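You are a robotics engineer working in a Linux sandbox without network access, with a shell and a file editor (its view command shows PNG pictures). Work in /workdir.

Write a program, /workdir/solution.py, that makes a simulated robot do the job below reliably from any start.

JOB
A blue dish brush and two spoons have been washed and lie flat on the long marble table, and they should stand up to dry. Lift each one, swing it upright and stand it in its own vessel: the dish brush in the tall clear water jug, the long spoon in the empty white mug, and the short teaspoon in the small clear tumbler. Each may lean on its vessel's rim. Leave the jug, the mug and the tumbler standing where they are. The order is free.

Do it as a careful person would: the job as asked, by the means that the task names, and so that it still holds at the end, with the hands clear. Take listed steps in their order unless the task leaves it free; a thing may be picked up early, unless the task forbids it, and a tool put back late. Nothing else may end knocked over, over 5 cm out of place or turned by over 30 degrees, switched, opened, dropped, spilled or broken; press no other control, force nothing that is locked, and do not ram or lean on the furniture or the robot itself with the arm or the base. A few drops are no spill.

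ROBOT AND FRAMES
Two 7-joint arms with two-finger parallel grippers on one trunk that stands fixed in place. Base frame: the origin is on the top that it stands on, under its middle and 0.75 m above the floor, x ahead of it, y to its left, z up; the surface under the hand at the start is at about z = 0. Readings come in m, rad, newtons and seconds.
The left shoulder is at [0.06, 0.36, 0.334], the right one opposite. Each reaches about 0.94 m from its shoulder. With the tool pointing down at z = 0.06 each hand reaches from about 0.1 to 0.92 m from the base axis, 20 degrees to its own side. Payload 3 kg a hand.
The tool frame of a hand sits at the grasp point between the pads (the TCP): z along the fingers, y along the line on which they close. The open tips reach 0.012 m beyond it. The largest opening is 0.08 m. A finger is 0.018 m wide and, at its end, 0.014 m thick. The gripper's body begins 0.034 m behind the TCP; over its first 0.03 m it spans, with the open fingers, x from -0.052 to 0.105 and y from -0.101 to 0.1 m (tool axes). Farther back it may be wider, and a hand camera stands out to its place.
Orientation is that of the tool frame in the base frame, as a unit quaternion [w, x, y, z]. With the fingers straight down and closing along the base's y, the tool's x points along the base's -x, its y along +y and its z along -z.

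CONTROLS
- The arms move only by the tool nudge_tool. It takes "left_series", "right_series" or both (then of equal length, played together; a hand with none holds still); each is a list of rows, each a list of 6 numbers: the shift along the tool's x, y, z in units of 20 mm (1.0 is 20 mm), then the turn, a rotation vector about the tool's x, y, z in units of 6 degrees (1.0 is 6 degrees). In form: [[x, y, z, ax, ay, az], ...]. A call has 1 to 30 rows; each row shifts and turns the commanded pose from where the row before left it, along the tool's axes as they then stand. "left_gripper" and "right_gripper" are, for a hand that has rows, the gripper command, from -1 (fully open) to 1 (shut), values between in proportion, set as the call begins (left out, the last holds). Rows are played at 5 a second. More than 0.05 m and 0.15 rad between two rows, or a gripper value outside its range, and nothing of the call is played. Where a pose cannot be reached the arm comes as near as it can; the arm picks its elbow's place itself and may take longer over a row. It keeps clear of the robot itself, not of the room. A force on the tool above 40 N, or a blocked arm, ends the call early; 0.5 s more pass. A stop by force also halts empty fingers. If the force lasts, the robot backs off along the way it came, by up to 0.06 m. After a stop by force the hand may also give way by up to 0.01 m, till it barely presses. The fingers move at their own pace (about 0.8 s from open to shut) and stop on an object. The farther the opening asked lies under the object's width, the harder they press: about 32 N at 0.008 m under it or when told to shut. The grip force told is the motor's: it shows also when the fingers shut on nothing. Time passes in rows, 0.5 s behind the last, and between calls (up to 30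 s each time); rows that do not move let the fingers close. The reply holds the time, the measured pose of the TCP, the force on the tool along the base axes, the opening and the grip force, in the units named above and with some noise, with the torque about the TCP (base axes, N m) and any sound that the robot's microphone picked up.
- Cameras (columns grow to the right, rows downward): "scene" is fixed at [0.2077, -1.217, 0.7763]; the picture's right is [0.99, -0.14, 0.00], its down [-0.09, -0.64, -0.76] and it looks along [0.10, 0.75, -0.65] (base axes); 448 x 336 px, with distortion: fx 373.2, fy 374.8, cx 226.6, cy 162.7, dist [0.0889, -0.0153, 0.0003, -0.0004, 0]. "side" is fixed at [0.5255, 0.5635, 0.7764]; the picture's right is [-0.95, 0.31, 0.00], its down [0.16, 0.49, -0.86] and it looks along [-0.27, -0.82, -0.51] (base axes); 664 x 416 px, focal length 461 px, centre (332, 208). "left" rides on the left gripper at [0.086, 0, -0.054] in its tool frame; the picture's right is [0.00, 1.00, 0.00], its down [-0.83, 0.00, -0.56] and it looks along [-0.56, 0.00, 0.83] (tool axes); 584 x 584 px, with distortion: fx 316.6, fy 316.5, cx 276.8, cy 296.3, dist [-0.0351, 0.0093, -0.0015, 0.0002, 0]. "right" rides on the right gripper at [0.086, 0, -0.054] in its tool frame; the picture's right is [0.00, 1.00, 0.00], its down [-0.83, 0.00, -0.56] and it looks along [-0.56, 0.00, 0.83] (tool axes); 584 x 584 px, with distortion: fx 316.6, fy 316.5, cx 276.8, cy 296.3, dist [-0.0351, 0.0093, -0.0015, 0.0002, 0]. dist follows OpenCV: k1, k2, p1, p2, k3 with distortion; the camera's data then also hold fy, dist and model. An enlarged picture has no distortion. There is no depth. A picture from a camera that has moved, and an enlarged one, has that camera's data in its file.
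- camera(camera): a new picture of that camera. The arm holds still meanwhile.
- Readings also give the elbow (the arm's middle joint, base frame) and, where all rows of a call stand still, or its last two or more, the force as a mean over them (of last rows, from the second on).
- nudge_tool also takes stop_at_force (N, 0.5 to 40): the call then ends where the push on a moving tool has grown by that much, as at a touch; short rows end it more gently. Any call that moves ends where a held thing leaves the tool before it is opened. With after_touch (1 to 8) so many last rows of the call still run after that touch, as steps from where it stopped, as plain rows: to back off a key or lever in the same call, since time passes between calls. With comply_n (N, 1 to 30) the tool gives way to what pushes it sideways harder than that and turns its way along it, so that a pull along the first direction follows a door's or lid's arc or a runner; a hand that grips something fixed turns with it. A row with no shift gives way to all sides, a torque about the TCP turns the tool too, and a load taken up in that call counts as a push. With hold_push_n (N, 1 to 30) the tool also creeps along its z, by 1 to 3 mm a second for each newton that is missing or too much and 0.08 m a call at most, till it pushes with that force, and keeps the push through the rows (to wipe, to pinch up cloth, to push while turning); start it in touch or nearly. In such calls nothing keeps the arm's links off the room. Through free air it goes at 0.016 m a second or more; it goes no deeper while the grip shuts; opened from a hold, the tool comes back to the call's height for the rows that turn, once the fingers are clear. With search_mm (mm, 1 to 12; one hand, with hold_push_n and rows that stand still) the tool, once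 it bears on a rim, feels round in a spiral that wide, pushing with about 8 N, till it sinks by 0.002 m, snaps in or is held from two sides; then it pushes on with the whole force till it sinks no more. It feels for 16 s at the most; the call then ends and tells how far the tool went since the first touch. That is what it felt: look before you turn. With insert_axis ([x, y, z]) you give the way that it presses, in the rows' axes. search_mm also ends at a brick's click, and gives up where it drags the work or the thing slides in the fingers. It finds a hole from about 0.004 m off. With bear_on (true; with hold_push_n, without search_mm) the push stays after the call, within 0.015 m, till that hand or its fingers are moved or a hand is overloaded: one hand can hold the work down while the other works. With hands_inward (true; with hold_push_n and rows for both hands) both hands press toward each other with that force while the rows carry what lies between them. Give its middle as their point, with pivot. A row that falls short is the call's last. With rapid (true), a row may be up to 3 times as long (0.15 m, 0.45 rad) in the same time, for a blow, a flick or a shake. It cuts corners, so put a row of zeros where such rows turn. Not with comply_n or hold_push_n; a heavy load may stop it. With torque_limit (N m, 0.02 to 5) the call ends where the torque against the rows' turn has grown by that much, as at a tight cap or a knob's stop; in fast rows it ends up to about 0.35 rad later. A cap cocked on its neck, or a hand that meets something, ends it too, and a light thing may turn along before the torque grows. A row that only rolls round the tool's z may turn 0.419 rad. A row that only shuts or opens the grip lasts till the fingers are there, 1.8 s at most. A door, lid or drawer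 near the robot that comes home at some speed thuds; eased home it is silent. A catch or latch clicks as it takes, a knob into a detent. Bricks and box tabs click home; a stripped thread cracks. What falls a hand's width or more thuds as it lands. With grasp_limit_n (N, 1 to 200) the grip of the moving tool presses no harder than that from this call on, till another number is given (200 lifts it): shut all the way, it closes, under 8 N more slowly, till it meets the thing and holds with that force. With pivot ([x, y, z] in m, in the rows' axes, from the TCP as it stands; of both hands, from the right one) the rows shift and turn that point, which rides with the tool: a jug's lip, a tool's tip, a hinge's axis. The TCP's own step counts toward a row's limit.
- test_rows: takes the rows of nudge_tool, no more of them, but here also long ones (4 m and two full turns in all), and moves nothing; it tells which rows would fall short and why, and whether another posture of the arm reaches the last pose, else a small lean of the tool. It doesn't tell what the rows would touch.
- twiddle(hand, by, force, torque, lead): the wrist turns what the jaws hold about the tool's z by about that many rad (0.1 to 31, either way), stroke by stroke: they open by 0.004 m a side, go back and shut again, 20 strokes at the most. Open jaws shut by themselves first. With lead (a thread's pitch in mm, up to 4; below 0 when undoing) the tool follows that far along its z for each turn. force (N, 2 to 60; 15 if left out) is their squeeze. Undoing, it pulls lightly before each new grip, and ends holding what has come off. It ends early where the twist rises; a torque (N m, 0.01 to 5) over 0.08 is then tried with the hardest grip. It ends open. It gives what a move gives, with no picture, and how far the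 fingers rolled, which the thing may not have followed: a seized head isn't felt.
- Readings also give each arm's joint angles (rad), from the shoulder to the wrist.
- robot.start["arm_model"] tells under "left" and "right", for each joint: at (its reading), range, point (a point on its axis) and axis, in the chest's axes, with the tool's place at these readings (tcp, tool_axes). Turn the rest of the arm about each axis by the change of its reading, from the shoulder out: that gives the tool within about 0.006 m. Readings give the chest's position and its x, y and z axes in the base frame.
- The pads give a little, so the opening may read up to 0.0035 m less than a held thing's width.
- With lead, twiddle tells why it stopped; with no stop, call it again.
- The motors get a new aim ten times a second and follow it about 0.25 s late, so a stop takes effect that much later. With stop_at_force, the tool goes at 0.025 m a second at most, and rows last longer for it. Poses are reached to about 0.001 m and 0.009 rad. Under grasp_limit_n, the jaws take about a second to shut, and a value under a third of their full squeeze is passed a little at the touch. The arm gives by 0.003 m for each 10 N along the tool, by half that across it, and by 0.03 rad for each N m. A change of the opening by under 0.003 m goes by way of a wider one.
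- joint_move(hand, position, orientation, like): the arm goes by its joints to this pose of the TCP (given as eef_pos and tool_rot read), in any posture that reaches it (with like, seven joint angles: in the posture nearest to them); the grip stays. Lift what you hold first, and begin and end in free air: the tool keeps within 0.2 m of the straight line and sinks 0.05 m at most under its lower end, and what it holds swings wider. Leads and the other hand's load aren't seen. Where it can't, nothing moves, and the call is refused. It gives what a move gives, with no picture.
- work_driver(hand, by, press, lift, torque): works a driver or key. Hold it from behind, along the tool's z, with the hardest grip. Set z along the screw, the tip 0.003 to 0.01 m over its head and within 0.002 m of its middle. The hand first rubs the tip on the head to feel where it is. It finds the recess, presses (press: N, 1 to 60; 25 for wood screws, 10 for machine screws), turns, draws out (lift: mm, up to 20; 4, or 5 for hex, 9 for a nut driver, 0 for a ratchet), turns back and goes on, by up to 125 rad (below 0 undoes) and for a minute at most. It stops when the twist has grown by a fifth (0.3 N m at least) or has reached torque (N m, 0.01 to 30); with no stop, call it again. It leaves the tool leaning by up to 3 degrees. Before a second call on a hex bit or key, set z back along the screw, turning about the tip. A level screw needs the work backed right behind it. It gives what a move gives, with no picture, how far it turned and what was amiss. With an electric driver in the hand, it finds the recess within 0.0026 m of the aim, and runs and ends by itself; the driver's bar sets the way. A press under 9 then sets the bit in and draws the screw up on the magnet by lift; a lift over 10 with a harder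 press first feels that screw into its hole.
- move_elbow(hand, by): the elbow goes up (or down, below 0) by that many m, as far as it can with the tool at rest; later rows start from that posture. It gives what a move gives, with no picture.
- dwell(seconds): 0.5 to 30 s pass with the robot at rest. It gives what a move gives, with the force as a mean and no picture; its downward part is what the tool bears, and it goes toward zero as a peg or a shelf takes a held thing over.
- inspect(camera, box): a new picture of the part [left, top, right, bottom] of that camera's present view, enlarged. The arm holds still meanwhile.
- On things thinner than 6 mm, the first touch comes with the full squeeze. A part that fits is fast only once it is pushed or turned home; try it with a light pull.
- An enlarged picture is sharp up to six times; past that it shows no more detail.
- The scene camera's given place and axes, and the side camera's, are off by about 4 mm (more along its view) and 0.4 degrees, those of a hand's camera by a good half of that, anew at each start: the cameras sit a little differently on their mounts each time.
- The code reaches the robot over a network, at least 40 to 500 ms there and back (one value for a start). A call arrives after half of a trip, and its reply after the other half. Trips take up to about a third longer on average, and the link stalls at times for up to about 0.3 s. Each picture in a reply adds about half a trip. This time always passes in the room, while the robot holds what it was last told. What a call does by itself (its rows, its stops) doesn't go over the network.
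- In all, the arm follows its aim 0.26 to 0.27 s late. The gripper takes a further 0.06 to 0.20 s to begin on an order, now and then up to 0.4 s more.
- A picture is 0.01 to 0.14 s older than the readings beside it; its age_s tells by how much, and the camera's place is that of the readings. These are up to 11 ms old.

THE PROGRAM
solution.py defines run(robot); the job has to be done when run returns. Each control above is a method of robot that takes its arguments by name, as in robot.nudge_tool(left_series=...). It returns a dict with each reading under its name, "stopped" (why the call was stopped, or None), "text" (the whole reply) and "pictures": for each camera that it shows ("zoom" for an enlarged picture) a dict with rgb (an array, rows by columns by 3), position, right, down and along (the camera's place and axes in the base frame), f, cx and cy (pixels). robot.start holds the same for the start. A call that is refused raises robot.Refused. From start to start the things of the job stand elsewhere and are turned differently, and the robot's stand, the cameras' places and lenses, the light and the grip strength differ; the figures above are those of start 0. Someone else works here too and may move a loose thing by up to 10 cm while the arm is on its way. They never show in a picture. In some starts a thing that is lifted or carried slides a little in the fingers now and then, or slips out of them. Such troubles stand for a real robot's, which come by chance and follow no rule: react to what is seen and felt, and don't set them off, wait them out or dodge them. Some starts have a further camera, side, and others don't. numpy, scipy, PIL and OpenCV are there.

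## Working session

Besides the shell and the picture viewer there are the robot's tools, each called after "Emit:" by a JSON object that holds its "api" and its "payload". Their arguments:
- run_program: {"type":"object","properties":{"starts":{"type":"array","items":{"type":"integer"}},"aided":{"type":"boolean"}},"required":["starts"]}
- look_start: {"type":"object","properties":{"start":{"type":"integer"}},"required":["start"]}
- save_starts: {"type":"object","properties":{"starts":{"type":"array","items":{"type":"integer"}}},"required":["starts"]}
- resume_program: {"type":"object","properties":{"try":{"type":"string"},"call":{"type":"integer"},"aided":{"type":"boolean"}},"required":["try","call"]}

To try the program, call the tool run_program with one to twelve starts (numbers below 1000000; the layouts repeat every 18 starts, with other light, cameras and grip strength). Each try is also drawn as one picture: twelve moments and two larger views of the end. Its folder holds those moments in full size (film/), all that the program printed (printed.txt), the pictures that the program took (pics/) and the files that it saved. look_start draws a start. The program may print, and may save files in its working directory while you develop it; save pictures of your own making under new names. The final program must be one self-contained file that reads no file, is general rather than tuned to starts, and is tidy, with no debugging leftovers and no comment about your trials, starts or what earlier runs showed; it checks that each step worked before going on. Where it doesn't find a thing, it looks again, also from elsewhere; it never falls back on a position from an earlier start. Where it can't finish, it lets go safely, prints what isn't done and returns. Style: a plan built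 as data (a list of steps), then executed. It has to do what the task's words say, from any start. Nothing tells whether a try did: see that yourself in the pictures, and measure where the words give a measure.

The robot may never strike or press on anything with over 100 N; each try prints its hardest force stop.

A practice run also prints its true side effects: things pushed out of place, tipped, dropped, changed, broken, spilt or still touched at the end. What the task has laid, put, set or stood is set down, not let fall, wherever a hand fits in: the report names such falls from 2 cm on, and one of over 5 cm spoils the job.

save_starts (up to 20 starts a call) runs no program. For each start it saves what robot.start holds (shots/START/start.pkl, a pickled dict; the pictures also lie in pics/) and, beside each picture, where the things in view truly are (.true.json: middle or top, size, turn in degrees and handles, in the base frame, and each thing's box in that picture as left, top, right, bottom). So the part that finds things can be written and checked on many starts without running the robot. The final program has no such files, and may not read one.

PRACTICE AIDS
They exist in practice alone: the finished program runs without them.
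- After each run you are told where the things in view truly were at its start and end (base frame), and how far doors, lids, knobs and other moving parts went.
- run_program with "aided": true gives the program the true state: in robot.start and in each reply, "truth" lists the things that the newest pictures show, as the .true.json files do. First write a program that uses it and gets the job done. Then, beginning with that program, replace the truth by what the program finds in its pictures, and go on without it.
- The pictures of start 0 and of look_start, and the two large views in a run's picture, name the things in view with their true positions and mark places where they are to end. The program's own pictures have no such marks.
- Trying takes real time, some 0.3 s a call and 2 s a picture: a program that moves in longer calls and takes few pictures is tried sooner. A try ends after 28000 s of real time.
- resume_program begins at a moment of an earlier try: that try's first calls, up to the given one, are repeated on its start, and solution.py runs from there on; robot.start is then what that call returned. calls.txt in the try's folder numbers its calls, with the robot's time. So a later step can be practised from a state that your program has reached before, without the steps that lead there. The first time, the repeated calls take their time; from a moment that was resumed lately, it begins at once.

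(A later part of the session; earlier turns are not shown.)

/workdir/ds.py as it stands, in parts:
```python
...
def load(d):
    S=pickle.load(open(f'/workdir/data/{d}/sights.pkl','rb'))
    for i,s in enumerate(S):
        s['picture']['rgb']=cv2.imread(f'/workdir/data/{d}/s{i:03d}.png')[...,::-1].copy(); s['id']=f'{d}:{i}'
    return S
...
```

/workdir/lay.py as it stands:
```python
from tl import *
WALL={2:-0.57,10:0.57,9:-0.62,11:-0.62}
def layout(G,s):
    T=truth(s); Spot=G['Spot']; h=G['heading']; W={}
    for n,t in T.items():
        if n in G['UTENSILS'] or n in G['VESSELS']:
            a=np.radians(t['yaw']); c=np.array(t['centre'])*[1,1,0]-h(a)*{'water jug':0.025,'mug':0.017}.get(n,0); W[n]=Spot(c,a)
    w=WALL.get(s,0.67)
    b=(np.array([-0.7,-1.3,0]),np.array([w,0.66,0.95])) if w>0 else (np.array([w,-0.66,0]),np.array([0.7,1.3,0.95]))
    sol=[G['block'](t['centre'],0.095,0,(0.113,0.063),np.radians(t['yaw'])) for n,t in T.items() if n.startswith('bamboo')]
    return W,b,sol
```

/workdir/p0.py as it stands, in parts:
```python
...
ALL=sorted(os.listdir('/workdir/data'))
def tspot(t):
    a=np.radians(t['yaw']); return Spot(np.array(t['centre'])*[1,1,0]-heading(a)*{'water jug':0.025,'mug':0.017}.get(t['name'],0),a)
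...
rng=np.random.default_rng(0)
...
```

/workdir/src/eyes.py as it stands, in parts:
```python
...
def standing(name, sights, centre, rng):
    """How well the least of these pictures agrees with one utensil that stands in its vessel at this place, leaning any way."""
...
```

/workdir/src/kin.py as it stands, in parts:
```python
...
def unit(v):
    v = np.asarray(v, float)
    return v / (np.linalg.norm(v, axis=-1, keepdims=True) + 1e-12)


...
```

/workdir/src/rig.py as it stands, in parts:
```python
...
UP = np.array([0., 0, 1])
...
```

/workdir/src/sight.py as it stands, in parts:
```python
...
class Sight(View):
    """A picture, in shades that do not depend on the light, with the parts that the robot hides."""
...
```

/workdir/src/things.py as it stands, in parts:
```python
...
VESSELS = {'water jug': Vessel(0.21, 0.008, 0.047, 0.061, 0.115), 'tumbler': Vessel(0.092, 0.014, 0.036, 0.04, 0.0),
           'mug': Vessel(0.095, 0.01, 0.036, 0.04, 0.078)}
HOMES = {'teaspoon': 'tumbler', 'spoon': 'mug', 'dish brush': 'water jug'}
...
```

```bash
cd /workdir && cat src/kin.py src/cam.py src/body.py
```

```text
from collections import Counter, namedtuple
from functools import cache, partial, reduce
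from itertools import product

import cv2
import numpy as np
from scipy.optimize import least_squares
from scipy.sparse import csr_matrix
from scipy.sparse.csgraph import connected_components, dijkstra
from scipy.spatial.transform import Rotation

# ---------------------------------------------------------------- kinematics
# The right arm is modelled; the left one is its mirror image.
SHOULDER = np.array([0.06, -0.36, 0.334])
MIRROR = {'left': np.array([1., -1, 1]), 'right': np.ones(3)}
UPPER, FORE, CRANK, WRIST, HAND = 0.316, 0.384, 0.0825, 0.088, 0.207
LINKS = [(0, 0, 0), (0, 0, -1), (0, UPPER, 1), (CRANK, 0, 1), (-CRANK, FORE, -1), (0, 0, 1), (WRIST, 0, 1)]
SIGN = np.array([1, 1, 1, -1, 1, -1, 1.])
ZERO = np.array([0, 0, 0, 0, 0, np.pi, 0])
LOW = np.array([-2.862, -1.727, -2.862, 0.105, -2.862, -0.575, -3.647])
HIGH = np.array([2.862, 1.727, 2.862, 3.036, 2.862, 3.124, 2.076])


def unit(v):
    v = np.asarray(v, float)
    return v / (np.linalg.norm(v, axis=-1, keepdims=True) + 1e-12)


def dot(a, b):
    return np.einsum('...i,...i', a, b)


def link_frames(arm, q):
    """Axes (n, 8, 3, 3) and origins (n, 8, 3) of the seven links and the tool."""
    angle = np.atleast_2d(q) * SIGN + ZERO
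    n = len(angle)
    x, y, z = (np.tile(e, (n, 1)) for e in np.eye(3))
    p = np.tile(SHOULDER, (n, 1))
    axes, origins = np.empty((n, 8, 3, 3)), np.empty((n, 8, 3))
    for i, (a, d, twist) in enumerate(LINKS):
        if twist:
            y, z = twist * z, -twist * y
        p = p + a * x + d * z
        c, s = np.cos(angle[:, i:i + 1]), np.sin(angle[:, i:i + 1])
        x, y = c * x + s * y, c * y - s * x
        axes[:, i], origins[:, i] = np.stack([x, y, z], -1), p
    axes[:, 7], origins[:, 7] = np.stack([-x, -y, z], -1) * MIRROR[arm], p + HAND * z
    return axes * MIRROR[arm][:, None], origins * MIRROR[arm]


def tool_pose(arm, q):
    axes, origins = link_frames(arm, q)
    return axes[0, 7], origins[0, 7]


def postures(arm, rot, pos, rolls):
    """Joint angles (n, m, 4, 7) for n tool poses and m last-joint angles; NaN where there are none."""
    rot = np.reshape(rot, (-1, 1, 1, 3, 3)) * np.outer(MIRROR[arm], MIRROR[arm])
    pos = np.reshape(pos, (-1, 1, 1, 3)) * MIRROR[arm]
    rolls = np.broadcast_to(rolls, (len(rot), np.shape(rolls)[-1]))[:, :, None]
    q7 = rolls
    c7, s7 = np.cos(q7)[..., None], np.sin(q7)[..., None]
    x7, y7, z7 = -rot[..., 0], -rot[..., 1], rot[..., 2]
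    x6, z6 = c7 * x7 - s7 * y7, s7 * x7 + c7 * y7
    reach = pos - HAND * z7 - WRIST * x6 - SHOULDER
    upper, fore = np.hypot(UPPER, CRANK), np.hypot(FORE, CRANK)
    with np.errstate(invalid='ignore', divide='ignore'):
        inner = np.arccos((upper ** 2 + fore ** 2 - dot(reach, reach)) / (2 * upper * fore))
        q4 = inner + np.arctan2(UPPER, CRANK) + np.arctan2(FORE, CRANK) - 2 * np.pi
        c4, s4 = np.cos(q4), np.sin(q4)
        along, across = FORE + UPPER * c4 - CRANK * s4, CRANK * c4 + UPPER * s4 - CRANK
        u, v = dot(reach, x6), -dot(reach, z7)
        q6 = np.arctan2(u, v) + np.array([1, 1, -1, -1]) * np.arccos(along / np.hypot(u, v))
        c6, s6 = np.cos(q6)[..., None], np.sin(q6)[..., None]
        z5, x5 = s6 * x6 - c6 * z7, c6 * x6 + s6 * z7
        x4 = (reach - along[..., None] * z5) / across[..., None]
        z4 = np.cross(x4, z5)
        q5 = np.arctan2(-dot(x5, z4), dot(x5, x4))
        x3, z3 = c4[..., None] * x4 - s4[..., None] * z5, s4[..., None] * x4 + c4[..., None] * z5
        flip = np.array([1, -1, 1, -1])
        q1 = np.arctan2(flip * z3[..., 1], flip * z3[..., 0])
        q2 = flip * np.arccos(np.clip(z3[..., 2], -1, 1))
        z2 = np.stack([-np.sin(q1), np.cos(q1), 0 * q1], -1)
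        q3 = np.arctan2(dot(x3, z2), dot(x3, np.cross(z2, z3)))
        q = (np.stack(np.broadcast_arrays(q1, q2, q3, q4, q5, q6, q7), -1) - ZERO) * SIGN
        middle = (LOW + HIGH) / 2
        q = (q - middle + np.pi) % (2 * np.pi) - np.pi + middle
        q[~((q >= LOW) & (q <= HIGH)).all(-1)] = np.nan
    return q


def follow(arm, q, rot, pos):
    """The postures nearest to q (n, 7) that have these n tool poses; NaN where there is none nearby."""
    for _ in range(5):
        axes, origins = link_frames(arm, q)
        spin = axes[:, :7, :, 2] * SIGN[:, None] * MIRROR[arm][1]
        effect = np.concatenate([np.cross(spin, origins[:, 7:] - origins[:, :7]), 0.3 * spin], -1)
        miss = np.c_[pos - origins[:, 7], 0.15 * np.cross(axes[:, 7], rot, axis=1).sum(-1)]
        q = q + (effect @ np.linalg.solve(np.swapaxes(effect, 1, 2) @ effect + 1e-4 * np.eye(6), miss[..., None]))[..., 0]
    return np.where(np.abs(miss).max(-1, keepdims=True) < 0.001, q, np.nan)




# ---------------------------------------------------------------- cameras
class View:
    """One picture with the place and lens of its camera."""

    def __init__(self, picture):
        self.rgb = np.asarray(picture['rgb'])
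        self.eye = np.array(picture['position'], float)
        self.axes = Rotation.from_matrix(np.array([picture[k] for k in ('right', 'down', 'along')], float).T).as_matrix()
        self.focal = np.array([picture['f'], picture.get('fy', picture['f'])], float)
        self.centre = np.array([picture['cx'], picture['cy']], float)
        self.dist = np.array(picture.get('dist', np.zeros(5)), float)

    def project(self, points):
        local = (np.asarray(points) - self.eye) @ self.axes
        depth = np.maximum(local[..., 2], 1e-3)
        x, y = local[..., 0] / depth, local[..., 1] / depth
        k1, k2, p1, p2, k3 = self.dist
        r2 = np.minimum(x * x + y * y, 2.5)
        radial = 1 + r2 * (k1 + r2 * (k2 + r2 * k3))
        bent = np.stack([x * radial + 2 * p1 * x * y + p2 * (r2 + 2 * x * x),
                         y * radial + 2 * p2 * x * y + p1 * (r2 + 2 * y * y)], -1)
        return np.where(local[..., 2:] > 1e-3, np.clip(bent * self.focal + self.centre, -3e4, 3e4), -1e4)

    def rays(self, pixels):
        matrix = np.array([[self.focal[0], 0, self.centre[0]], [0, self.focal[1], self.centre[1]], [0, 0, 1]])
        flat = cv2.undistortPoints(np.reshape(pixels, (-1, 1, 2)).astype(float), matrix, self.dist).reshape(-1, 2)
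        return np.c_[flat, np.ones(len(flat))] @ self.axes.T

    def on_level(self, pixels, height):
        rays = self.rays(pixels)
        return self.eye + rays * ((height - self.eye[2]) / rays[:, 2:])


# ---------------------------------------------------------------- the robot's body and the room
def beads(link, start, end, radius, count=2):
    return [(link, *p, radius) for p in np.linspace(start, end, count)]


# Balls that fill the links and the hand: link, place in its frame, radius.
BALLS = np.array(
    beads(0, (0, -0.03, 0), (0, -0.075, 0), 0.058) + beads(0, (0, -0.04, -0.06), (0, -0.01, -0.11), 0.058)
    + beads(1, (0, 0, 0.03), (0, 0, 0.075), 0.058) + beads(1, (0, -0.06, 0.04), (0, -0.12, 0.005), 0.058)
    + beads(1, (0, -0.17, 0), (0, -0.22, 0), 0.06) + beads(2, (0.01, 0.005, -0.06), (0.05, 0.035, -0.03), 0.056)
    + beads(2, (0.0825, 0.02, 0), (0.0825, 0.06, 0), 0.057) + beads(3, (0, 0, 0.02), (0, 0, 0.06), 0.057)
    + beads(3, (-0.04, 0.03, 0.035), (-0.08, 0.065, 0), 0.057) + beads(4, (0, 0, -0.27), (0, 0.005, -0.22), 0.058)
    + beads(4, (0, 0.04, -0.185), (0, 0.04, -0.185), 0.05, 1) + beads(4, (0, 0.075, -0.145), (0, 0.09, -0.055), 0.036, 4)
    + beads(4, (0, 0.035, 0), (0, 0.08, 0), 0.054) + beads(5, (0, 0, 0.005), (0.045, 0, 0.005), 0.053)
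    + beads(5, (0.088, 0.04, 0), (0.088, -0.012, 0), 0.05) + beads(6, (0, 0, 0.06), (0, 0, 0.085), 0.048)
    + beads(6, (-0.015, -0.04, 0.08), (-0.013, -0.072, 0.086), 0.025)
    + beads(6, (0.015, -0.04, 0.08), (0.013, -0.072, 0.086), 0.025)
    + beads(7, (0, -0.082, -0.052), (0, 0.082, -0.052), 0.022, 9) + beads(7, (0, -0.075, -0.08), (0, 0.075, -0.08), 0.028, 7)
    + beads(7, (0, -0.068, -0.1), (0, 0.068, -0.1), 0.03, 5)
    + beads(7, (-0.035, -0.015, -0.07), (-0.035, 0.015, -0.07), 0.022)
    + beads(7, (-0.035, -0.015, -0.1), (-0.035, 0.015, -0.1), 0.022)
    + beads(7, (0.035, 0, -0.1), (0.07, 0, -0.075), 0.013, 3) + beads(7, (0.089, 0, -0.061), (0.089, 0, -0.061), 0.02, 1))
# Rods (one end, the other, radius): the mast with its foot and head, and what the arms keep out of round their feet.
MAST = [((0.007, 0, 0), (-0.163, 0, 0.81), 0.019), ((-0.163, 0, 0.81), (-0.163, 0, 1.1), 0.05),
        ((-0.1, 0, 0.088), (0.06, 0, 0.088), 0.03), ((0, 0, -0.1), (0, 0, 0.015), 0.045)]
MAST_LEAN = 0.21
FEET = [rod for y in (-0.36, 0.36) for rod in (((0.065, 0.985 * y, 0.055), (0.065, 0.985 * y, 0.125), 0.103), ((0.06, y, 0.085), (-0.01, y, 0.081), 0.104))]
SWAY = np.array([1, 1.2, 0.9, 1, 0.6, 0.6, 0.35])  # how much each joint moves the arm
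OTHER = {'left': 'right', 'right': 'left'}


def finger_balls(width):
    return np.array([ball for side in (-1, 1) for ball in
                     beads(7, (0, side * (width / 2 + 0.007), 0.001), (0, side * (width / 2 + 0.015), -0.025), 0.0105, 3)])


def ball_places(arm, q, balls):
    axes, origins = link_frames(arm, q)
    link = balls[:, 0].astype(int)
    return sum(axes[..., k][:, link] * balls[:, k + 1, None] for k in range(3)) + origins[:, link]


def rod_distance(points, start, end):
    span, offset = np.subtract(end, start), points - start
    share = np.clip(offset @ span / (span @ span + 1e-12), 0, 1)
    return np.sqrt(np.maximum(dot(offset, offset) - share * (2 * offset @ span - share * (span @ span)), 0))


def cross_distance(first, second):
    square = dot(first, first)[..., None] + dot(second, second)[..., None, :] - 2 * first @ np.swapaxes(second, -1, -2)
    return np.sqrt(np.maximum(square, 0))


def block(centre, top, radius=0.0, half=(0.0, 0.0), yaw=0.0, hole=-1.0):
    """An upright solid on the table: a rectangle, grown by a radius, with a round hole if need be."""
    return np.array([centre[0], centre[1], top, radius, half[0], half[1], yaw, hole])


def block_distance(points, solid):
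    x, y, top, radius, half_x, half_y, yaw, hole = solid
    dx, dy = points[..., 0] - x, points[..., 1] - y
    along = np.maximum(np.abs(dx * np.cos(yaw) + dy * np.sin(yaw)) - half_x, 0)
    across = np.maximum(np.abs(dy * np.cos(yaw) - dx * np.sin(yaw)) - half_y, 0)
    far, over = np.sqrt(along ** 2 + across ** 2), points[..., 2] - top
    out = np.maximum(far - radius, hole - far)
    return np.sqrt(np.maximum(out, 0) ** 2 + np.maximum(over, 0) ** 2) + np.minimum(np.maximum(out, over), 0)


class Space:
    """Where one arm, with what it holds, may be. All gaps are in metres beyond the margin that is kept."""

    def __init__(self, arm, q, other_q, table, solids, width, load, shunned):
        self.arm, self.q, self.table, self.solids, self.shunned = arm, q, table, solids, shunned
        parts = [BALLS, finger_balls(width)] + ([] if load is None else [np.c_[np.full(len(load), 7), load]])
        self.balls = np.vstack(parts)
        self.link, self.radius = self.balls[:, 0], self.balls[:, 4]
        self.tips = np.arange(len(self.balls)) >= len(BALLS)
        self.load = np.arange(len(self.balls)) >= len(BALLS) + len(parts[1])
        self.other = ball_places(OTHER[arm], other_q, BALLS)[0]

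    def fixed_gaps(self, places, which, margin):
        """Gaps of some of the balls to each of the things that stand still."""
        radius, link, load = self.radius[which], self.link[which], self.load[which]
        near = margin + np.where(link == 7, 0, np.where(link >= 5, 0.008, 0.02))
        low, high = self.table.bounds
        yield (np.minimum(places - low, high - places)[..., :2].min(-1) - np.maximum(near, 0.015) - radius).min(-1)
        yield (high[2] - places[..., 2] - radius).min(-1)
        yield (places[..., 2] - np.where(self.tips[which], 3 * margin - 0.04, 2 * near - margin - 0.004) - radius).min(-1)
        low, high = places.min((0, 1), initial=9), places.max((0, 1), initial=-9)
        for solid in self.solids:
            close = block_distance((low + high) / 2, solid) < np.linalg.norm(high - low) / 2 + 0.1
            yield (block_distance(places, solid) - near - radius).min(-1) if close else np.ones(len(places))
        for start, end, thick in MAST:
            yield (rod_distance(places, start, end) - thick - near - radius + 0.004 * (link == 7)).min(-1)
        for start, end, thick in FEET:
            yield (rod_distance(places, start, end) - thick - near - radius + 0.004 + 0.032 * load + (link < 2)).min(-1)

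    def hand_gap(self, rot, pos, margin):
        which = self.link == 7
        return reduce(np.minimum, self.fixed_gaps(self.balls[which, 1:4] @ np.swapaxes(rot, 1, 2) + pos[:, None], which, margin))

    def gaps(self, places, margin):
        """Gaps of the arm, and apart from those of its load, to each thing and to the robot itself."""
        gaps = [gap for which in ((self.link >= 1) & ~self.load, self.load) if which.any() for gap in self.fixed_gaps(places[:, which], which, margin)]
        for first, second, keep in ((self.link <= 1, self.link >= 5, 0.03), ((self.link >= 2) & (self.link <= 4), self.link == 7, 0.012)):
            apart = cross_distance(places[:, first], places[:, second]) - self.radius[first, None] - self.radius[second]
            gaps.append(apart.min((1, 2)) - keep)
        gaps.append((cross_distance(places, self.other) - self.radius[:, None] - BALLS[:, 4]).min((1, 2)) - 0.035)
        x, y, z = places[:, self.link <= 5].T
        before_mast, own_side = self.table.facing * (x + MAST_LEAN * z), -MIRROR[self.arm][1] * y
        return np.stack([*gaps, np.maximum(before_mast, own_side).min(0) + 0.02], -1)

    def gap(self, q, margin):
        return self.gaps(ball_places(self.arm, q, self.balls), margin).min(-1)

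    def care(self, places, ceiling):
        """What is wished for: a wide berth round the vessels, which may have been moved; a load low and over open table."""
        solids = np.array(self.solids)
        wishes = [(block_distance(places, solid + block((0, 0), 0, 0.09)) - self.radius).min(-1) - 0.02 for solid in solids[solids[:, 4:6].max(1) == 0]]
        if self.load.any():
            middle, hand = places[:, self.load].mean(1), places[:, self.tips & ~self.load].mean(1)
            wishes += [block_distance(middle * [1, 1, 0], solid) - 0.06 for solid in solids[solids[:, 4:6].min(1) > 0]]
            wishes += [hand[:, 2] - middle[:, 2] + 0.02, ceiling - places[:, self.load, 2].min(1), self.table.inset(middle) - 0.1]
        return np.reshape(wishes, (-1, len(places))).T

    def route(self, start, goal, margin, leeway, rng):
        """Joint-space corners from start to goal, or None. What is asked of the way shrinks toward an end that lacks it."""
        ends = np.array([start, goal])
        at_ends = ball_places(self.arm, ends, self.balls)
        ceiling = at_ends[:, self.load, 2].min(1, initial=1).max() + 0.07

        def gaps(places):
            return np.c_[self.gaps(places, margin), self.care(places, ceiling) + leeway]

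        lack = np.minimum(gaps(at_ends) - 0.004, 0)

        def free(q):
            places = ball_places(self.arm, q, self.balls)
            closeness = np.clip(1.25 - np.linalg.norm(places[:, None] - at_ends, axis=-1).max(-1, keepdims=True) / (0.1 + 3 * np.abs(lack)), 0, 1)
            return (gaps(places) >= (lack * closeness).min(1)).all(1)

        def clear(a, b):
            line = np.linspace(a, b, int(np.abs(a - b).max() / 0.035) + 2)
            return free(line[1::6]).all() and free(line).all()

        if clear(start, goal):
            return [start, goal]
        nodes, known = ends, {(0, 1): False}
        for spread in np.linspace(0.3, 1.2, 14):
            share = np.clip(rng.uniform(-0.25, 1.25, (400, 1)), 0, 1)
            new = start + share * (goal - start)
            if len(nodes) > 200:
                parts = connected_components(csr_matrix(length), directed=False)[1]
                crowding = (apart < 1.0).sum(1) * np.bincount(parts)[parts] ** 0.5
                new = nodes[rng.choice(len(nodes), 400, p=(1 / crowding) / (1 / crowding).sum())]
            new = np.clip(new + spread * rng.uniform(0.3, 1, (400, 1)) * rng.normal(size=(400, 7)), LOW + 0.16, HIGH - 0.16)
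            nodes = np.vstack([nodes, new[free(new)][:120]])
            apart = cross_distance(nodes * SWAY, nodes * SWAY)
            length = np.where(apart <= np.sort(apart, axis=1)[:, :15].max(1, keepdims=True), 0.01 + apart + apart ** 2, 0)
            for _ in range(120):
                for (i, j), good in known.items():
                    length[i, j] = length[j, i] = good * apart[i, j]
                before = dijkstra(csr_matrix(length), directed=False, indices=1, return_predecessors=True)[1]
                if before[0] < 0:
                    break
                chain = [0]
                while chain[-1] != 1:
                    chain.append(before[chain[-1]])
                for edge in zip(chain, chain[1:]):
                    if edge not in known:
                        known[edge] = known[edge[::-1]] = clear(*nodes[list(edge)])
                if all(known[edge] for edge in zip(chain, chain[1:])):
                    return shortened(list(nodes[chain]), clear, rng)
        return None


def shortened(path, clear, rng):
    """A joint-space path with its corners cut where that is clear."""
    for _ in range(40):
        (i, u), (j, v) = ((int(t), t % 1) for t in np.sort(rng.uniform(0, len(path) - 1, 2)))
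        a, b = path[i] + u * (path[i + 1] - path[i]), path[j] + v * (path[j + 1] - path[j])
        if i < j and clear(a, b):
            path = path[:i + 1] + [a, b] + path[j + 1:]
    index = 0
    while index + 2 < len(path):
        if clear(path[index], path[index + 2]):
            del path[index + 1]
        else:
            index += 1
    return path
```

```bash
cd /workdir && cat mock.py p0.py nt.sh keep.sh ed.py; ls data | tr '\n' ' '
```

```text
import os; os.environ['OMP_NUM_THREADS']=os.environ['OPENBLAS_NUM_THREADS']='1'
from lay import *
import sys,time,io,contextlib,traceback
G=src('kin','cam','body','rig','things','plan','room','sight','shapes','eyes','dev','job','main'); globals().update(G)
TY={0:-.08,1:-.18,2:.03,3:.22,4:.27,5:.12,6:-.18,7:.02,8:.12,9:.13,10:.22,11:.23,12:-.08,13:.02,14:.12,15:-.08,16:-.18,17:-.08}
class Mock:
    class Refused(Exception): pass
    def __init__(s,k,seed=None):
        s.start=start(k); s.st={a:b for a,b in s.start.items() if a not in('pictures','text')}; s.W=layout(G,k)[0]; s.held=None; s.n=0; s.calls={}; s.done={}
        w=WALL.get(k,0.67); s.table=Table([w-0.38*np.sign(w),TY[k]])
        if seed is not None:
            rng=np.random.default_rng(seed*100+k)
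            for n in rng.choice(list(s.W),2,replace=False):
                for _ in range(200):
                    sp=Spot(s.W[n].centre+heading(rng.uniform(0,7))*rng.uniform(0.04,0.1),s.W[n].yaw+rng.uniform(-.3,.3))
                    pts=np.array([sp.centre+heading(sp.yaw)*p[0] for p in sections(n,9)[0]]) if n in UTENSILS else sp.centre[None]; r=0.02 if n in UTENSILS else VESSELS[n].outer+0.005
                    sol=[x for m in s.W if m!=n for x in solids_of(m,s.W[m])]+Eyes.boxes(None,0,s.table)+[block((0,0),1,0.045),block((.06,.36),1,0.06),block((.06,-.36),1,0.06)]
                    if min(block_distance(pts,x).min() for x in sol)>r and s.table.inset(pts).min()>r: s.W[n]=sp;break
    def setq(s,arm,q):
        R,p=tool_pose(arm,q); s.st[arm+'_joint angles']=list(q); s.st[arm+'_eef_pos']=list(p); s.st[arm+'_tool_rot']=list(np.roll(Rotation.from_matrix(R).as_quat(),1))
    def rep(s,k,stopped=None): s.calls[k]=s.calls.get(k,0)+1; return dict(s.st,stopped=stopped,text='')
    def joint_move(s,hand,position,orientation,like): s.setq(hand,np.array(like)); return s.rep('j')
    def play(s,arm,rows,guard=False):
        q=np.array(s.st[arm+'_joint angles']); R,p=tool_pose(arm,q)
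        for r in rows:
            p=p+R@np.array(r[:3])*0.02; R=R@Rotation.from_rotvec(np.array(r[3:])*np.radians(6)).as_matrix()
            q2=follow(arm,q[None],R[None],p[None])[0]
            if not slack(q2)>0: return q,'short'
            q0,q=q,q2
            if guard==3 and s.held and s.held[2]:
                n,H,_=s.held; T=compose((R,p),inverse(H)); v=HOMES[n]
                if (T[1]+T[0]@section(n,length_of(n))[0])[2]<VESSELS[v].floor-0.0005 and r[2]!=0 and (R@r[:3])[2]<-0.9*np.linalg.norm(r[:3]): return q0,'as much as was asked'
        return q,None
    def test_rows(s,**kw):
        (k,rows),=kw.items(); return {'text':'fall short' if s.play(k[:-7],rows)[1] else ''}
    def nudge_tool(s,**kw):
        arm='left' if 'left_series' in kw else 'right'; g=kw.get(arm+'_gripper'); pose=tool_pose(arm,np.array(s.st[arm+'_joint angles']))
        if g is not None and not (g==1 and s.held):
            s.st[arm+'_grip_width']=0.04*(1-g)
            if g==1:
                for n in UTENSILS:
                    if n not in s.W: continue
                    H=compose(inverse(lying(s.W[n])),pose); pts=sections(n,100)[0]; d=np.linalg.norm(pts-H[1],axis=1)
                    if d.min()<0.034:
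                        back=d.argmin()/99*length_of(n); hang=0.012<back<{'spoon':0.066,'teaspoon':0.041,'dish brush':0.033}[n] and 0.6<H[0][0,2]<0.8
                        a=np.arctan2(H[0][0,1],-H[0][1,1]) if H[0][1,1]<0 else np.arctan2(-H[0][0,1],H[0][1,1]); c=pts[d.argmin()]; T=turned(UP,-a); H=compose((T,c-T@c),H); H=(H[0],H[1]*[1,0,1])
                        s.held=[n,H,None]; s.back=back; s.canhang=hang; s.st[arm+'_grip_width']=0.01
            elif s.held:
                n,H,hung=s.held; T=compose(pose,inverse(H)); s.held=None
                if hung: s.done[n]=T; del s.W[n]
                else: s.W[n]=Spot(T[1]*[1,1,0],np.arctan2(T[0][1,0],T[0][0,0]))
        q,why=s.play(arm,kw[arm+'_series'],kw.get('stop_at_force'))
        if s.st[arm+'_grip_width']>.07 and kw.get('stop_at_force')==3 and len(kw[arm+'_series'])>5: why='as much as was asked'; q=np.array(s.st[arm+'_joint angles'])
        if kw.get('stop_at_force')==15:
            n=min(UTENSILS,key=lambda n:np.linalg.norm(s.W[n].centre-pose[1]) if n in s.W else 9); s.W[n]=s.W[n]._replace(centre=s.W[n].centre+(tool_pose(arm,q)[1]-pose[1])*[1,1,0])
        if kw.get('stop_at_force')==6:
            n=min(['spoon','teaspoon'],key=lambda n:np.linalg.norm(s.W[n].centre-pose[1]) if n in s.W else 9); s.raked=getattr(s,'raked',None) or (n,s.W[n].centre.copy(),pose[1].copy()); d=(tool_pose(arm,q)[1]-s.raked[2])*[1,1,0]
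            s.W[n]=s.W[n]._replace(centre=s.raked[1]+2.1*d)
        else: s.raked=None
        s.setq(arm,q)
        if s.held and not s.held[2] and s.canhang and s.st[arm+'_eef_pos'][2]>0.09:
            s.seat=seat_of(s.held[0],Grasp(0,s.back,np.arcsin(s.held[1][0][0,2]),1,0))
            s.held[1:]=seat_hold(s.held[0],s.seat),True
        return s.rep('n',why if why!='short' else None)
    def camera(s,camera): s.rep('c'); return {'pictures':{camera:None}}
class Eyes:
    def boxes(s,sights,table): return [block(table.place([0.12,-0.02]),0.095,0,(0.116,0.066),np.radians(-93)),block(table.place([0.295,0.05]),0.095,0,(0.116,0.066),np.radians(-88))]
class Blind:
    eye=np.zeros(3)
    def __init__(s,*a): pass
    def hide(s,*a): pass
def stub(r):
    G.update(Sight=Blind,find_boxes=lambda s,t:Eyes.boxes(0,0,t),find=lambda n,*a:Match(1,1,r.W.get(n)) if n in r.W else Match(0,0,None),match=lambda n,*a:Match(1,1,r.W.get(n)),standing=lambda n,*a:float(n in r.done),seat_seen=lambda *a:(r.seat,1))
_route=Space.route
def route(s,a,b,m,l,rng):
    t=time.time(); r=_route(s,a,b,m,l,rng); G['RT'].append(('+' if r else '-')+{0:'a',0.06:'b'}.get(l,'c')+('%d'%(time.time()-t) if time.time()-t>3 else '')); return r
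Space.route=route
if __name__=='__main__':
    verbose='-v' in sys.argv
    for a in sys.argv[1:]:
        if a=='-v': continue
        G['RT']=[]; k,*seed=map(int,a.split(':')); r=Mock(k,*seed); stub(r); G['spy']=lambda r:r; G['find_table']=lambda s:r.table; LOG['t0']=t0=time.time(); LOG['loud']=1
        out=io.StringIO()
        with contextlib.redirect_stdout(sys.stdout if verbose else out):
            try: G['run'](r)
            except Exception: print('CRASH',traceback.format_exc()[-150:].replace(chr(10),' '))
        L=out.getvalue().split('\n'); o=out.getvalue()
        print(a,''.join(G['RT']).replace('+a+','++').replace('+a+','++'),'done',len(r.done),r.calls,'%ds'%(time.time()-t0),' | '.join(' '.join(l.split()[3:]).replace('dish brush','brush').split('Spot')[0][:52] for l in L if '] shift' in l or '] drag' in l or '] rake' in l),sorted(set(l.split('] ')[-1] for l in L if 'SETBACK' in l or 'NOT' in l)),o[o.index('CRASH'):] if 'CRASH' in o else '',flush=True)
import sys,time
from ds import *
globals().update(src('kin','cam','body','rig','things','plan','room','sight','shapes','eyes'))
def sights_of(S,why='survey'): return [Sight(s['picture'],s['camera'],s['state']) for s in S if why in s['why'] and 'look' in s['why']]
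ALL=sorted(os.listdir('/workdir/data'))
def tspot(t):
    a=np.radians(t['yaw']); return Spot(np.array(t['centre'])*[1,1,0]-heading(a)*{'water jug':0.025,'mug':0.017}.get(t['name'],0),a)
def crop(v,pts,pad=12,size=320,lines=(),gain=True):
    p=v.project(pts); c=(p.min(0)+p.max(0))/2; h=np.ptp(p,axis=0).max()/2+pad; k=size/(2*h)
    M=np.array([[k,0,size/2-k*c[0]],[0,k,size/2-k*c[1]]])
    im=cv2.warpAffine(bright(v.rgb) if gain else v.rgb,M,(size,size),flags=cv2.INTER_CUBIC)
    for col,l in lines:
        for q in v.project(np.reshape(l,(-1,3)))@M[:,:2].T+M[:,2]: cv2.circle(im,tuple(np.round(q*16).astype(int).tolist()),14,col,-1,cv2.LINE_AA,4)
    return im
rng=np.random.default_rng(0)
def poses(x): return turned(UP,x[:,2]),np.c_[x[:,:2],0*x[:,0]]
def fit1(v,name,sp,spread=(0.003,0.003,0.03)):
    x=climb(lambda x:agreement(v,name,*poses(x))[0],np.r_[sp.centre[:2],sp.yaw],np.array(spread),rng,6,100)[0]
    return x,[a[0] for a in agreement(v,name,*poses(x[None]))]
def corners(v,name,rot,pos): return edges_at(v,name,rot,pos)[0][0]
def spose(s):
    st=s['state']; a=s['camera']; return Rotation.from_quat(np.roll(st[a+'_tool_rot'],-1)).as_matrix(),np.array(st[a+'_eef_pos'])
def true_seat(name,t,pose,old):
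    from scipy.optimize import least_squares
    R,p=pose; c=R.T@(t['centre']-p); h=R.T@(t['handles'][0]-p)
    cx,cz,hu,hz={'spoon':(-0.0014,0.009,-0.026,0.008),'teaspoon':(-0.001,0.007,-0.019,0.007),'dish brush':(0,0.02,-0.065,0.013)}[name]
    def miss(x):
        H=seated(name,Seat(x[0],x[1],0,0,old.pivot+[x[2],0,0])); return np.r_[H[1]+H[0]@[cx,0,cz]-c,H[1]+H[0]@[hu+cx,0,hz]-h,0.3*x[2]]
    x=least_squares(miss,[old.back,old.pitch,0]).x
    return Seat(x[0],x[1],0.,0.,old.pivot+[x[2],0,0])
#!/bin/bash
# nt.sh RUN_startN ... : compact notes on one line; ALL=1 keeps good checks
for d in "$@"; do echo "== $d $(tail -1 runs/$d/notes.txt | cut -d']' -f1)"; grep -vE '\] (--|table|place|width|floor)|REFUSED' runs/$d/notes.txt | sed -E 's/^\[([0-9]+\/[0-9]+) [^]]*\]/\1/; s/Spot.*//; s/dish //; s/water //; s/(\.[0-9]{2})[0-9]+/\1/g; s/stopped (in row [0-9]+ )?\((left|right) hand\): /\1/; s/; the commanded.*//; s/SETBACK/!!/; s/teaspoon/tsp/; s/ 0\./ ./g' | awk -v all=$ALL '{ if(!all && ($2=="recheck"||$2=="close"||$2=="guess") && $4>0.62 && $6=="e" && $7*$7+$8*$8<64 && ($3=="jug"&&$2!="close" || $9*$9<150)) next; if(!all && ($2=="recheck"||$2=="close"||$2=="guess") && $4>0.7 && $6=="at") next; print}' | cut -c1-${W:-90} | head -${N:-60} | tr '\n' '|'; echo; done
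#!/bin/bash
# keep.sh RUN : copy saved pictures of all starts of a run
for d in /workdir/runs/$1_start*; do s=${d##*start}; mkdir -p /workdir/data/$1_$s; cp $d/s[0-9][0-9][0-9].png $d/sights.pkl /workdir/data/$1_$s/ 2>/dev/null; done
def sub(f,a,b,n=1):
    s=open('/workdir/src/'+f.removesuffix('.py')+'.py').read(); assert s.count(a)>=1,(f,a); open('/workdir/src/'+f.removesuffix('.py')+'.py','w').write(s.replace(a,b) if n==0 else s.replace(a,b,n))
def cut(f,a,b,new):
    """replace from the start of a up to the start of b"""
    s=open('/workdir/src/'+f.removesuffix('.py')+'.py').read(); i=s.index(a); j=s.index(b,i+1) if b else len(s); open('/workdir/src/'+f.removesuffix('.py')+'.py','w').write(s[:i]+new+s[j:])
023_18 023_21 023_22 023_23 024_19 024_24 024_25 024_27 026_19 026_20 026_26 026_28 026_29 026_31 026_32 026_33 028_26 028_30 028_31 028_35 028_39 028_40 028_42 028_45 028_46 028_51 028_54 028_70 029_112 029_113 029_114 029_116 030_108 030_111 030_115 030_117 030_118 030_119 030_120 030_121 
```

```bash
cd /workdir && ./nt.sh 030_start117 030_start118 | cut -c1-170; cat p17b.py p22b.py
```

```text
== 030_start117 [434/71 1772s 293M
64/18 drag left tsp 4.17 [0.00 .49 .03] [ .81 -0.29 -0.50] [-0.11  .04  .   ]|70/19 recheck tsp .58 .59 e 5 1 5|74/19 touch -0.00|82/21 !! the tsp is better left till the
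== 030_start118 [391/67 1730s 249M
66/16 !! the tsp is better left till there is more room|67/16 shift left spoon (2.73, .01, -0.17, 1.0, -0.20) skim |84/18 !! the fingers shut beside the spoon|101/20 !! t
import pickle,numpy as np
R=sum((pickle.load(open('/tmp/r%d.pkl'%k,'rb')) for k in(0,1)),[])
for w in('bring','lower','release'):
  for n in('tumbler','mug','water jug'):
    A=[r for r in R if r[1]==w and r[2]==n]
    print(w,n,' | '.join((('%s %.2f/%.1f e%.0f f%.2f'%(r[0][4:],r[3],r[4],r[5],r[7])) if w!='release' else '%s %.2f/%.1f v%.2f/%.1f f%.2f'%(r[0][4:],*r[3:8])).replace('0.','.') for r in A))
print(np.round(sorted(r[6] for r in R if r[1]=='bring'),2))
import pickle,numpy as np
np.set_printoptions(precision=2,suppress=True,linewidth=200)
R=sum((pickle.load(open('/tmp/r%d.pkl'%k,'rb')) for k in(0,1)),[])
for n in('teaspoon','spoon','dish brush'):
    A=np.array([r[4:] for r in R if r[1]==n and r[2]>0.004]); print(n,len(A),'qmin',A[:,[0,4]].min(0),'mean',A.mean(0),'sd',A.std(0))
for r in R:
    if max(abs(r[6]),abs(r[7]),abs(r[10]),abs(r[11]))>8: print(r[:2],np.array(r[2:])*np.r_[1000,np.ones(9)])
```

```bash
cd /workdir && sed -i 's/ | cut -c1-${W:-90} | head/ | cut -c1-${W:-90} | head/' nt.sh; ./nt.sh 030_start117 030_start118 030_start119 030_start120 030_start121; cat ds.py p17.py
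```

```text
== 030_start117 [434/71 1772s 293M
64/18 drag left tsp 4.17 [0.00 .49 .03] [ .81 -0.29 -0.50] [-0.11  .04  .   ]|70/19 recheck tsp .58 .59 e 5 1 5|74/19 touch -0.00|82/21 !! the tsp is better left till there is more room|83/21 shift right spoon (0.37, .07, .17, 1.0, .0) skim |129/24 lift left spoon (0.0, .06, .78, 1.0, .0) 2.46|173/28 seat spoon .98 [56. 44.  1. -1.] e 4 -0 1|179/29 seat spoon .77 [ 56.  46. 182.  -0.] e 3 -0 1|202/33 stands spoon [0.54  .82  .64]|202/33 shift left tsp (2.64, .07, -0.78, -1.0, -0.20) skim |236/36 shift left tsp (0.37, .05, .17, 1.0, .0) skim |255/39 lift left tsp (0.0, .03, .78, 1.0, .0) 4.53|276/43 seat tsp 1.08 [35. 43.  1. -1.] e 3 1 -1|282/44 seat tsp .93 [33. 44.  . -1.] e 4 0 -0|297/47 stands tsp [1.07 1.11]|297/47 shift left brush (0.2, .11, -0.0, -1.0, .0) skim |316/49 recheck brush .90 .61 e 9 -1 0|322/50 recheck brush .86 1.31 e 8 -0 -0|322/50 lift left brush (0.0, .02, .78, 1.0, .0) 2.46|343/54 seat brush 1.06 [37. 46.  1.  .] e -0 -1 1|343/54 !! there is no room for the hand over the jug|344/54 !! there is no room for the hand over the jug|355/56 lift left brush (0.0, .02, .78, 1.0, .0) 1.59|369/60 seat brush 1.03 [29. 39. -3. -1.] e -0 -1 1|374/61 seat brush 1.00 [ 33.  58. 181.  -0.] e -1 1 -9|378/61 !! the brush met something at the rim of the jug|380/61 !! there is no clear way for the left arm|397/63 lift left brush (0.0, .02, .78, 1.0, .0) 1.59|411/67 seat brush 1.04 [29. 45.  1. -0.] e -0 -1 1|418/68 seat brush .98 [27. 37. -3. -0.] e 1 -1 -3|434/71 stands brush [0.69 .72]|
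== 030_start118 [391/67 1730s 249M
66/16 !! the tsp is better left till there is more room|67/16 shift left spoon (2.73, .01, -0.17, 1.0, -0.20) skim |84/18 !! the fingers shut beside the spoon|101/20 !! the spoon is better left till there is more room|102/20 shift right brush (2.60, .01, .78, 1.0, .0) skim |129/23 lift right brush (0.0, .02, .78, 1.0, .0) 1.72|143/27 seat brush 1.03 [28. 44.  . -0.] e -1 0 1|149/28 seat brush .64 [ 27.  39. -10.  -2.] e 3 0 -7|167/32 stands brush [0.48 .75 .63]|167/32 shift left tsp (0.7, .06, -0.34, 1.0, .0) HIGH |186/34 recheck tsp .53 1.34 e -3 0 -0|188/34 !! there is no clear way for the left arm|206/34 shift left spoon (1.73, .01, .17, -1.0, .0) skim |213/35 recheck spoon .61 .54 e -2 -3 -4|217/36 recheck spoon .52 .48 e -4 -3 -4|219/36 STOP nudge_tool in row 9 the held thing left the tool|219/36 !! the spoon slipped out of the fingers|229/37 guess spoon .79 .29 e 27 4 1|233/38 close spoon 1.14 .58 e 4 -7 -1|240/40 shift right spoon (1.7, .02, .34, -1.0, .0) skim |251/41 recheck spoon .53 .59 e -3 -3 -2|255/42 recheck spoon .48 .54 e -5 -1 2|261/43 recheck spoon .46 1.5 e 4 -1 1|261/43 shift right spoon (1.7, .02, .34, -1.0, .0) skim |265/44 recheck spoon .45 1.5 e 6 -1 0|269/45 recheck spoon .39 1.5 e 6 -1 0|275/46 recheck spoon .71 1.5 e 8 -1 -0|275/46 lift left spoon (1.6, .04, .68, 1.0, .0) 4.72|291/48 recheck spoon .62 1.5 e -5 -2 1|298/50 seat spoon .88 [54. 49.  1.  1.] e -1 -0 -3|304/51 seat spoon .73 [ 51.  54. 183.   1.] e 1 0 4|309/52 recheck mug .61 1.10 e -3 -10|324/54 stands spoon [0.65  .76]|334/56 shift left tsp (1.24, .05, .78, 1.0, .0) skim |352/59 lift left tsp (0.0, .03, .78, 1.0, .0) 1.46|365/63 seat tsp 1.02 [36. 43.  1.  1.] e -1 0 -2|375/64 seat tsp .77 [44. 37. -1. -0.] e 0 -0 -1|391/67 stands tsp [0.95 .98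]|
== 030_start119 [309/56 1283s 250M
57/16 lift left tsp (0.83, .03, .87, 1.0, .0) 3.81|77/20 seat tsp 1.06 [35. 37. -2. -1.] e 4 -1 -2|84/21 seat tsp .99 [ 44.  38. 178.   .] e 5 0 3|100/24 stands tsp [1.09 1.00]|100/24 shift right spoon (0.2, .09, .0, 1.0, .0) HIGH |147/27 lift left spoon (0.0, .06, .78, 1.0, .0) 2.14|187/31 seat spoon 1.21 [59. 44.  .  1.] e 1 0 -0|193/32 seat spoon .84 [56. 44.  2.  .] e 3 -0 -0|210/35 stands spoon [0.72 .66]|210/35 shift left brush (0.62, .09, .34, 1.0, .0) skim |231/38 lift left brush (0.0, .02, .78, 1.0, .0) 2.25|247/41 STOP nudge_tool in row 15 the held thing left the tool|247/41 !! the brush slipped out of the fingers|252/43 lift left brush (0.0, .02, .78, 1.0, .0) 1.12|264/46 STOP nudge_tool in row 7 the held thing left the tool|264/46 !! the brush slipped out of the fingers|272/48 lift left brush (0.0, .02, .78, 1.0, .0) 1.59|286/52 seat brush .99 [26. 44.  .  .] e 3 -1 -1|293/53 seat brush 1.01 [27. 42. -0.  .] e 1 -0 -1|309/56 stands brush [0.74 .72]|
== 030_start120 [293/55 1195s 300M
61/16 drag right tsp 5.32 [-0.11 -0.25  .02] [ .76   .07 -0.64] [0.05 .05 .   ]|70/17 touch -0.00|89/19 drag left tsp 2.27 [ .05 -0.16  .03] [ .68  .37 -0.62] [0.07 .03 .   ]|103/20 touch -0.00|110/22 lift left tsp (0.6, .02, .78, 1.0, .0) 3.12|126/26 seat tsp 1.12 [25. 44.  4. -0.] e 1 0 -1|133/27 seat tsp .93 [24. 43.  4. -0.] e 2 0 -0|149/30 stands tsp [0.93 .94]|149/30 shift right spoon (1.73, .01, .17, 1.0, .0) skim |170/33 lift right spoon (0.0, .06, .78, 1.0, .0) 1.49|185/37 seat spoon 1.18 [59. 45. -2. -1.] e 2 1 0|191/38 seat spoon .88 [60. 45. -3. -1.] e 2 -0 0|208/41 stands spoon [0.95 1.04 ]|208/41 shift right brush (0.7, .11, -0.34, -1.0, .0) skim |231/44 lift right brush (0.0, .02, .78, 1.0, .0) 2.82|249/48 seat brush 1.03 [27.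 47.  . -0.] e -4 -1 5|258/49 seat brush .94 [25. 47.  .  .] e -3 -1 3|258/49 recheck jug .23 .35 e 21 -44 -14|258/49 !! the jug is not where it was|269/51 close jug .84 .78 e -0 3 -31|274/52 seat brush .95 [26. 47.  1.  .] e -3 -1 4|293/55 stands brush [0.83 .76]|
== 030_start121 [237/48 1068s 249M
58/16 lift right tsp (0.6, .02, .78, 1.0, .0) 3.77|81/20 seat tsp 1.08 [27. 43. -3.  1.] e 3 -0 -1|92/21 seat tsp .85 [27. 45. -5. -0.] e 3 -0 1|97/22 doubt jug .02 1.09|109/24 stands tsp [1.07  .93]|116/26 shift left spoon (0.52, .10, .0, 1.0, .0) skim |139/29 lift right spoon (0.0, .06, .78, 1.0, .0) 1.47|163/33 seat spoon 1.14 [58. 43.  .  1.] e 2 -0 -0|168/34 seat spoon .9 [ 57.  47. 182.   1.] e 4 0 0|184/37 stands spoon [0.74 1.14]|184/37 shift right brush (2.32, .03, .78, 1.0, .0) skim |203/40 lift right brush (0.0, .02, .78, 1.0, .0) 2.33|217/44 seat brush .96 [27. 45. -0.  .] e 1 -1 0|222/45 seat brush .92 [25. 37.  9.  1.] e 4 -1 -7|237/48 stands brush [0.72 .61 ]|
from tl import *
def load(d):
    S=pickle.load(open(f'/workdir/data/{d}/sights.pkl','rb'))
    for i,s in enumerate(S):
        s['picture']['rgb']=cv2.imread(f'/workdir/data/{d}/s{i:03d}.png')[...,::-1].copy(); s['id']=f'{d}:{i}'
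    return S
def label(im,t):
    im=np.ascontiguousarray(im); cv2.putText(im,t,(4,22),0,0.7,(0,255,255),2); return im
def bright(im): return np.clip((im/np.percentile(im,99))**0.75*255,0,255).astype(np.uint8)
from p0 import *
res=[]; ok=lambda c:np.ones(c.shape[:2],bool)
for d in [d for d in ALL if d[:3] in('028',)][int(sys.argv[1])::2]:
    S=load(d); seat=None
    for i,s in enumerate(S):
        if s['why'][1] not in('bring','lower','release'): continue
        name=s['task']; vs=HOMES[name]; tr=tspot(s['truth'][vs]); t=s['truth'][name]; v=Sight(s['picture'],s['camera'],s['state']); pose=spose(s)
        if np.linalg.norm(tr.centre-pose[1]*[1,1,0])>0.3: print('far',s['id']); continue
        if s['why'][1]=='release':
            t0=time.time(); q,sh=standing(name,v,tr.centre,rng); f=standing(name,v,tr.centre+0.13*np.cross(UP,unit(v.axes[:,2]*[1,1,0])),rng); m=match(vs,[v],tr,rng,5)
            res.append((s['id'],'release',vs,q,sh,m.quality,m.view,*f)); continue
        if s['why'][1]=='bring':
            g=lifting_grasps(name)[0]; ts=true_seat(name,t,pose,seat_of(name,g)); back=min(UTENSILS[name].grips,key=lambda b:abs(b-ts.back))
            seat,sq=seat_seen(name,v,pose,s['state'][s['camera']+'_grip_width'],seat_of(name,g._replace(back=back)),rng)
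        P=compose(pose,seated(name,seat)); v.hide(corners(v,name,P[0][None],P[1][None]))
        g=Spot(tr.centre+np.r_[rng.normal(0,0.003,2),0],tr.yaw+rng.normal(0,0.1)); m=find(vs,[v],g.centre[:2]-0.03,g.centre[:2]+0.03,ok,rng,g)
        f=max((match(vs,[v],Spot(tr.centre+by,tr.yaw),rng,5) for by in ring(0.04,6)),key=lambda m:m.quality*m.view)
        res.append((s['id'],s['why'][1],vs,m.quality,m.view,1000*np.linalg.norm(m.spot.centre-tr.centre),sq,f.quality,f.view))
pickle.dump(res,open('/tmp/r%s.pkl'%sys.argv[1],'wb'))
```

```bash
cd /workdir && export OMP_NUM_THREADS=1 && cat > p23.py <<'E'
from p0 import *
res=[]
for d in [d for d in ALL if d[:3] in('029','030')][int(sys.argv[1])::2]:
    S=load(d); i=0
    groups=[]
    for i,s in enumerate(S):
        if 'stands' in s['why']:
            if groups and groups[-1][-1]==i-1 and S[i-1]['task']==s['task'] and 'look_at' in s['why']: groups[-1].append(i)
            else: groups.append([i])
    for g in groups:
        s=S[g[-1]]; name=s['task']; vs=HOMES[name]; tr=tspot(s['truth'][vs]); t=s['truth'][name]
        pos=np.linalg.norm((t['centre']-tr.centre)[:2])<0.06 and t['centre'][2]>0.04
        V=[Sight(S[i]['picture'],S[i]['camera'],S[i]['state']) for i in g]
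        c=tr.centre+np.r_[rng.normal(0,0.002,2),0]
        el=[int(np.degrees(np.arccos(unit(v.eye-c-VESSELS[vs].top*UP)[2]))) for v in V]
        t0=time.time(); one=[standing(name,[v],c,rng) for v in V]; t1=time.time()
        two=[standing(name,[V[k],V[k+1]],c,rng) for k in range(len(V)-1)]
        print(s['id'],name,'POS' if pos else 'NEG',el,np.round(one,2),np.round(two,2),'%.1fs'%((time.time()-t1)/max(len(two),1)),flush=True)
E
(python3 p23.py 0 > /tmp/a0 & python3 p23.py 1 > /tmp/a1; wait); cat /tmp/a0 /tmp/a1 | sort -k2
```

```text
030_117:71 dish brush POS [47, 21] [0.73 0.73] [0.48] 2.6s
030_118:32 dish brush POS [48, 16, 11] [0.49 0.76 0.71] [0.42 0.56] 2.2s
030_119:56 dish brush POS [51, 12] [0.85 0.71] [0.29] 2.4s
030_121:48 dish brush POS [67, 19] [0.72 0.61] [0.43] 2.2s
030_108:54 dish brush POS [77, 10, 9] [0.82 0.67 0.66] [0.58 0.6 ] 2.9s
030_115:78 dish brush POS [79, 11] [0.74 0.72] [0.68] 2.6s
030_120:55 dish brush POS [81, 14] [0.85 0.77] [0.75] 2.7s
030_111:34 dish brush POS [81, 20] [0.74 0.87] [0.7] 2.9s
030_115:67 spoon NEG [24, 24, 5] [0.73 0.56 0.8 ] [0.03 0.08] 2.5s
030_115:55 spoon NEG [77, 6, 20, 15] [0.51 0.67 0.55 0.52] [ 0.01 -0.03  0.18] 2.7s
030_121:37 spoon POS [44, 1] [0.76 1.17] [0.65] 2.2s
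030_108:43 spoon POS [46, 13, 16, 24] [0.56 0.71 0.7  0.96] [ 0.25  0.29 -0.07] 2.7s
030_119:35 spoon POS [51, 14] [0.73 0.68] [0.29] 2.4s
030_111:60 spoon POS [57, 13, 2] [0.51 0.84 0.77] [0.31 0.51] 2.7s
030_117:33 spoon POS [57, 22, 6] [0.55 0.8  0.78] [0.39 0.25] 2.8s
030_118:54 spoon POS [63, 25] [0.67 0.76] [0.28] 2.3s
030_120:41 spoon POS [77, 7] [1.01 1.08] [0.54] 2.4s
030_118:67 teaspoon POS [34, 15] [0.99 0.97] [0.96] 2.2s
030_108:30 teaspoon POS [35, 17] [1.05 1.13] [0.78] 3.2s
030_120:30 teaspoon POS [37, 16] [0.97 1.04] [0.52] 2.4s
030_121:24 teaspoon POS [38, 12] [1.09 0.93] [0.83] 2.3s
030_119:24 teaspoon POS [40, 15] [1.11 1.07] [1.] 2.8s
029_116:27 teaspoon POS [40, 16] [1.13 1.16] [0.75] 2.9s
030_117:47 teaspoon POS [42, 16] [1.08 1.12] [0.72] 2.4s
030_115:42 teaspoon POS [66, 19] [0.78 0.85] [0.] 2.6s
029_114:30 teaspoon POS [67, 16] [0.95 1.07] [0.74] 2.9s
030_111:46 teaspoon POS [85, 15, 21] [0.53 0.83 0.77] [0.13 0.13] 2.7s
```

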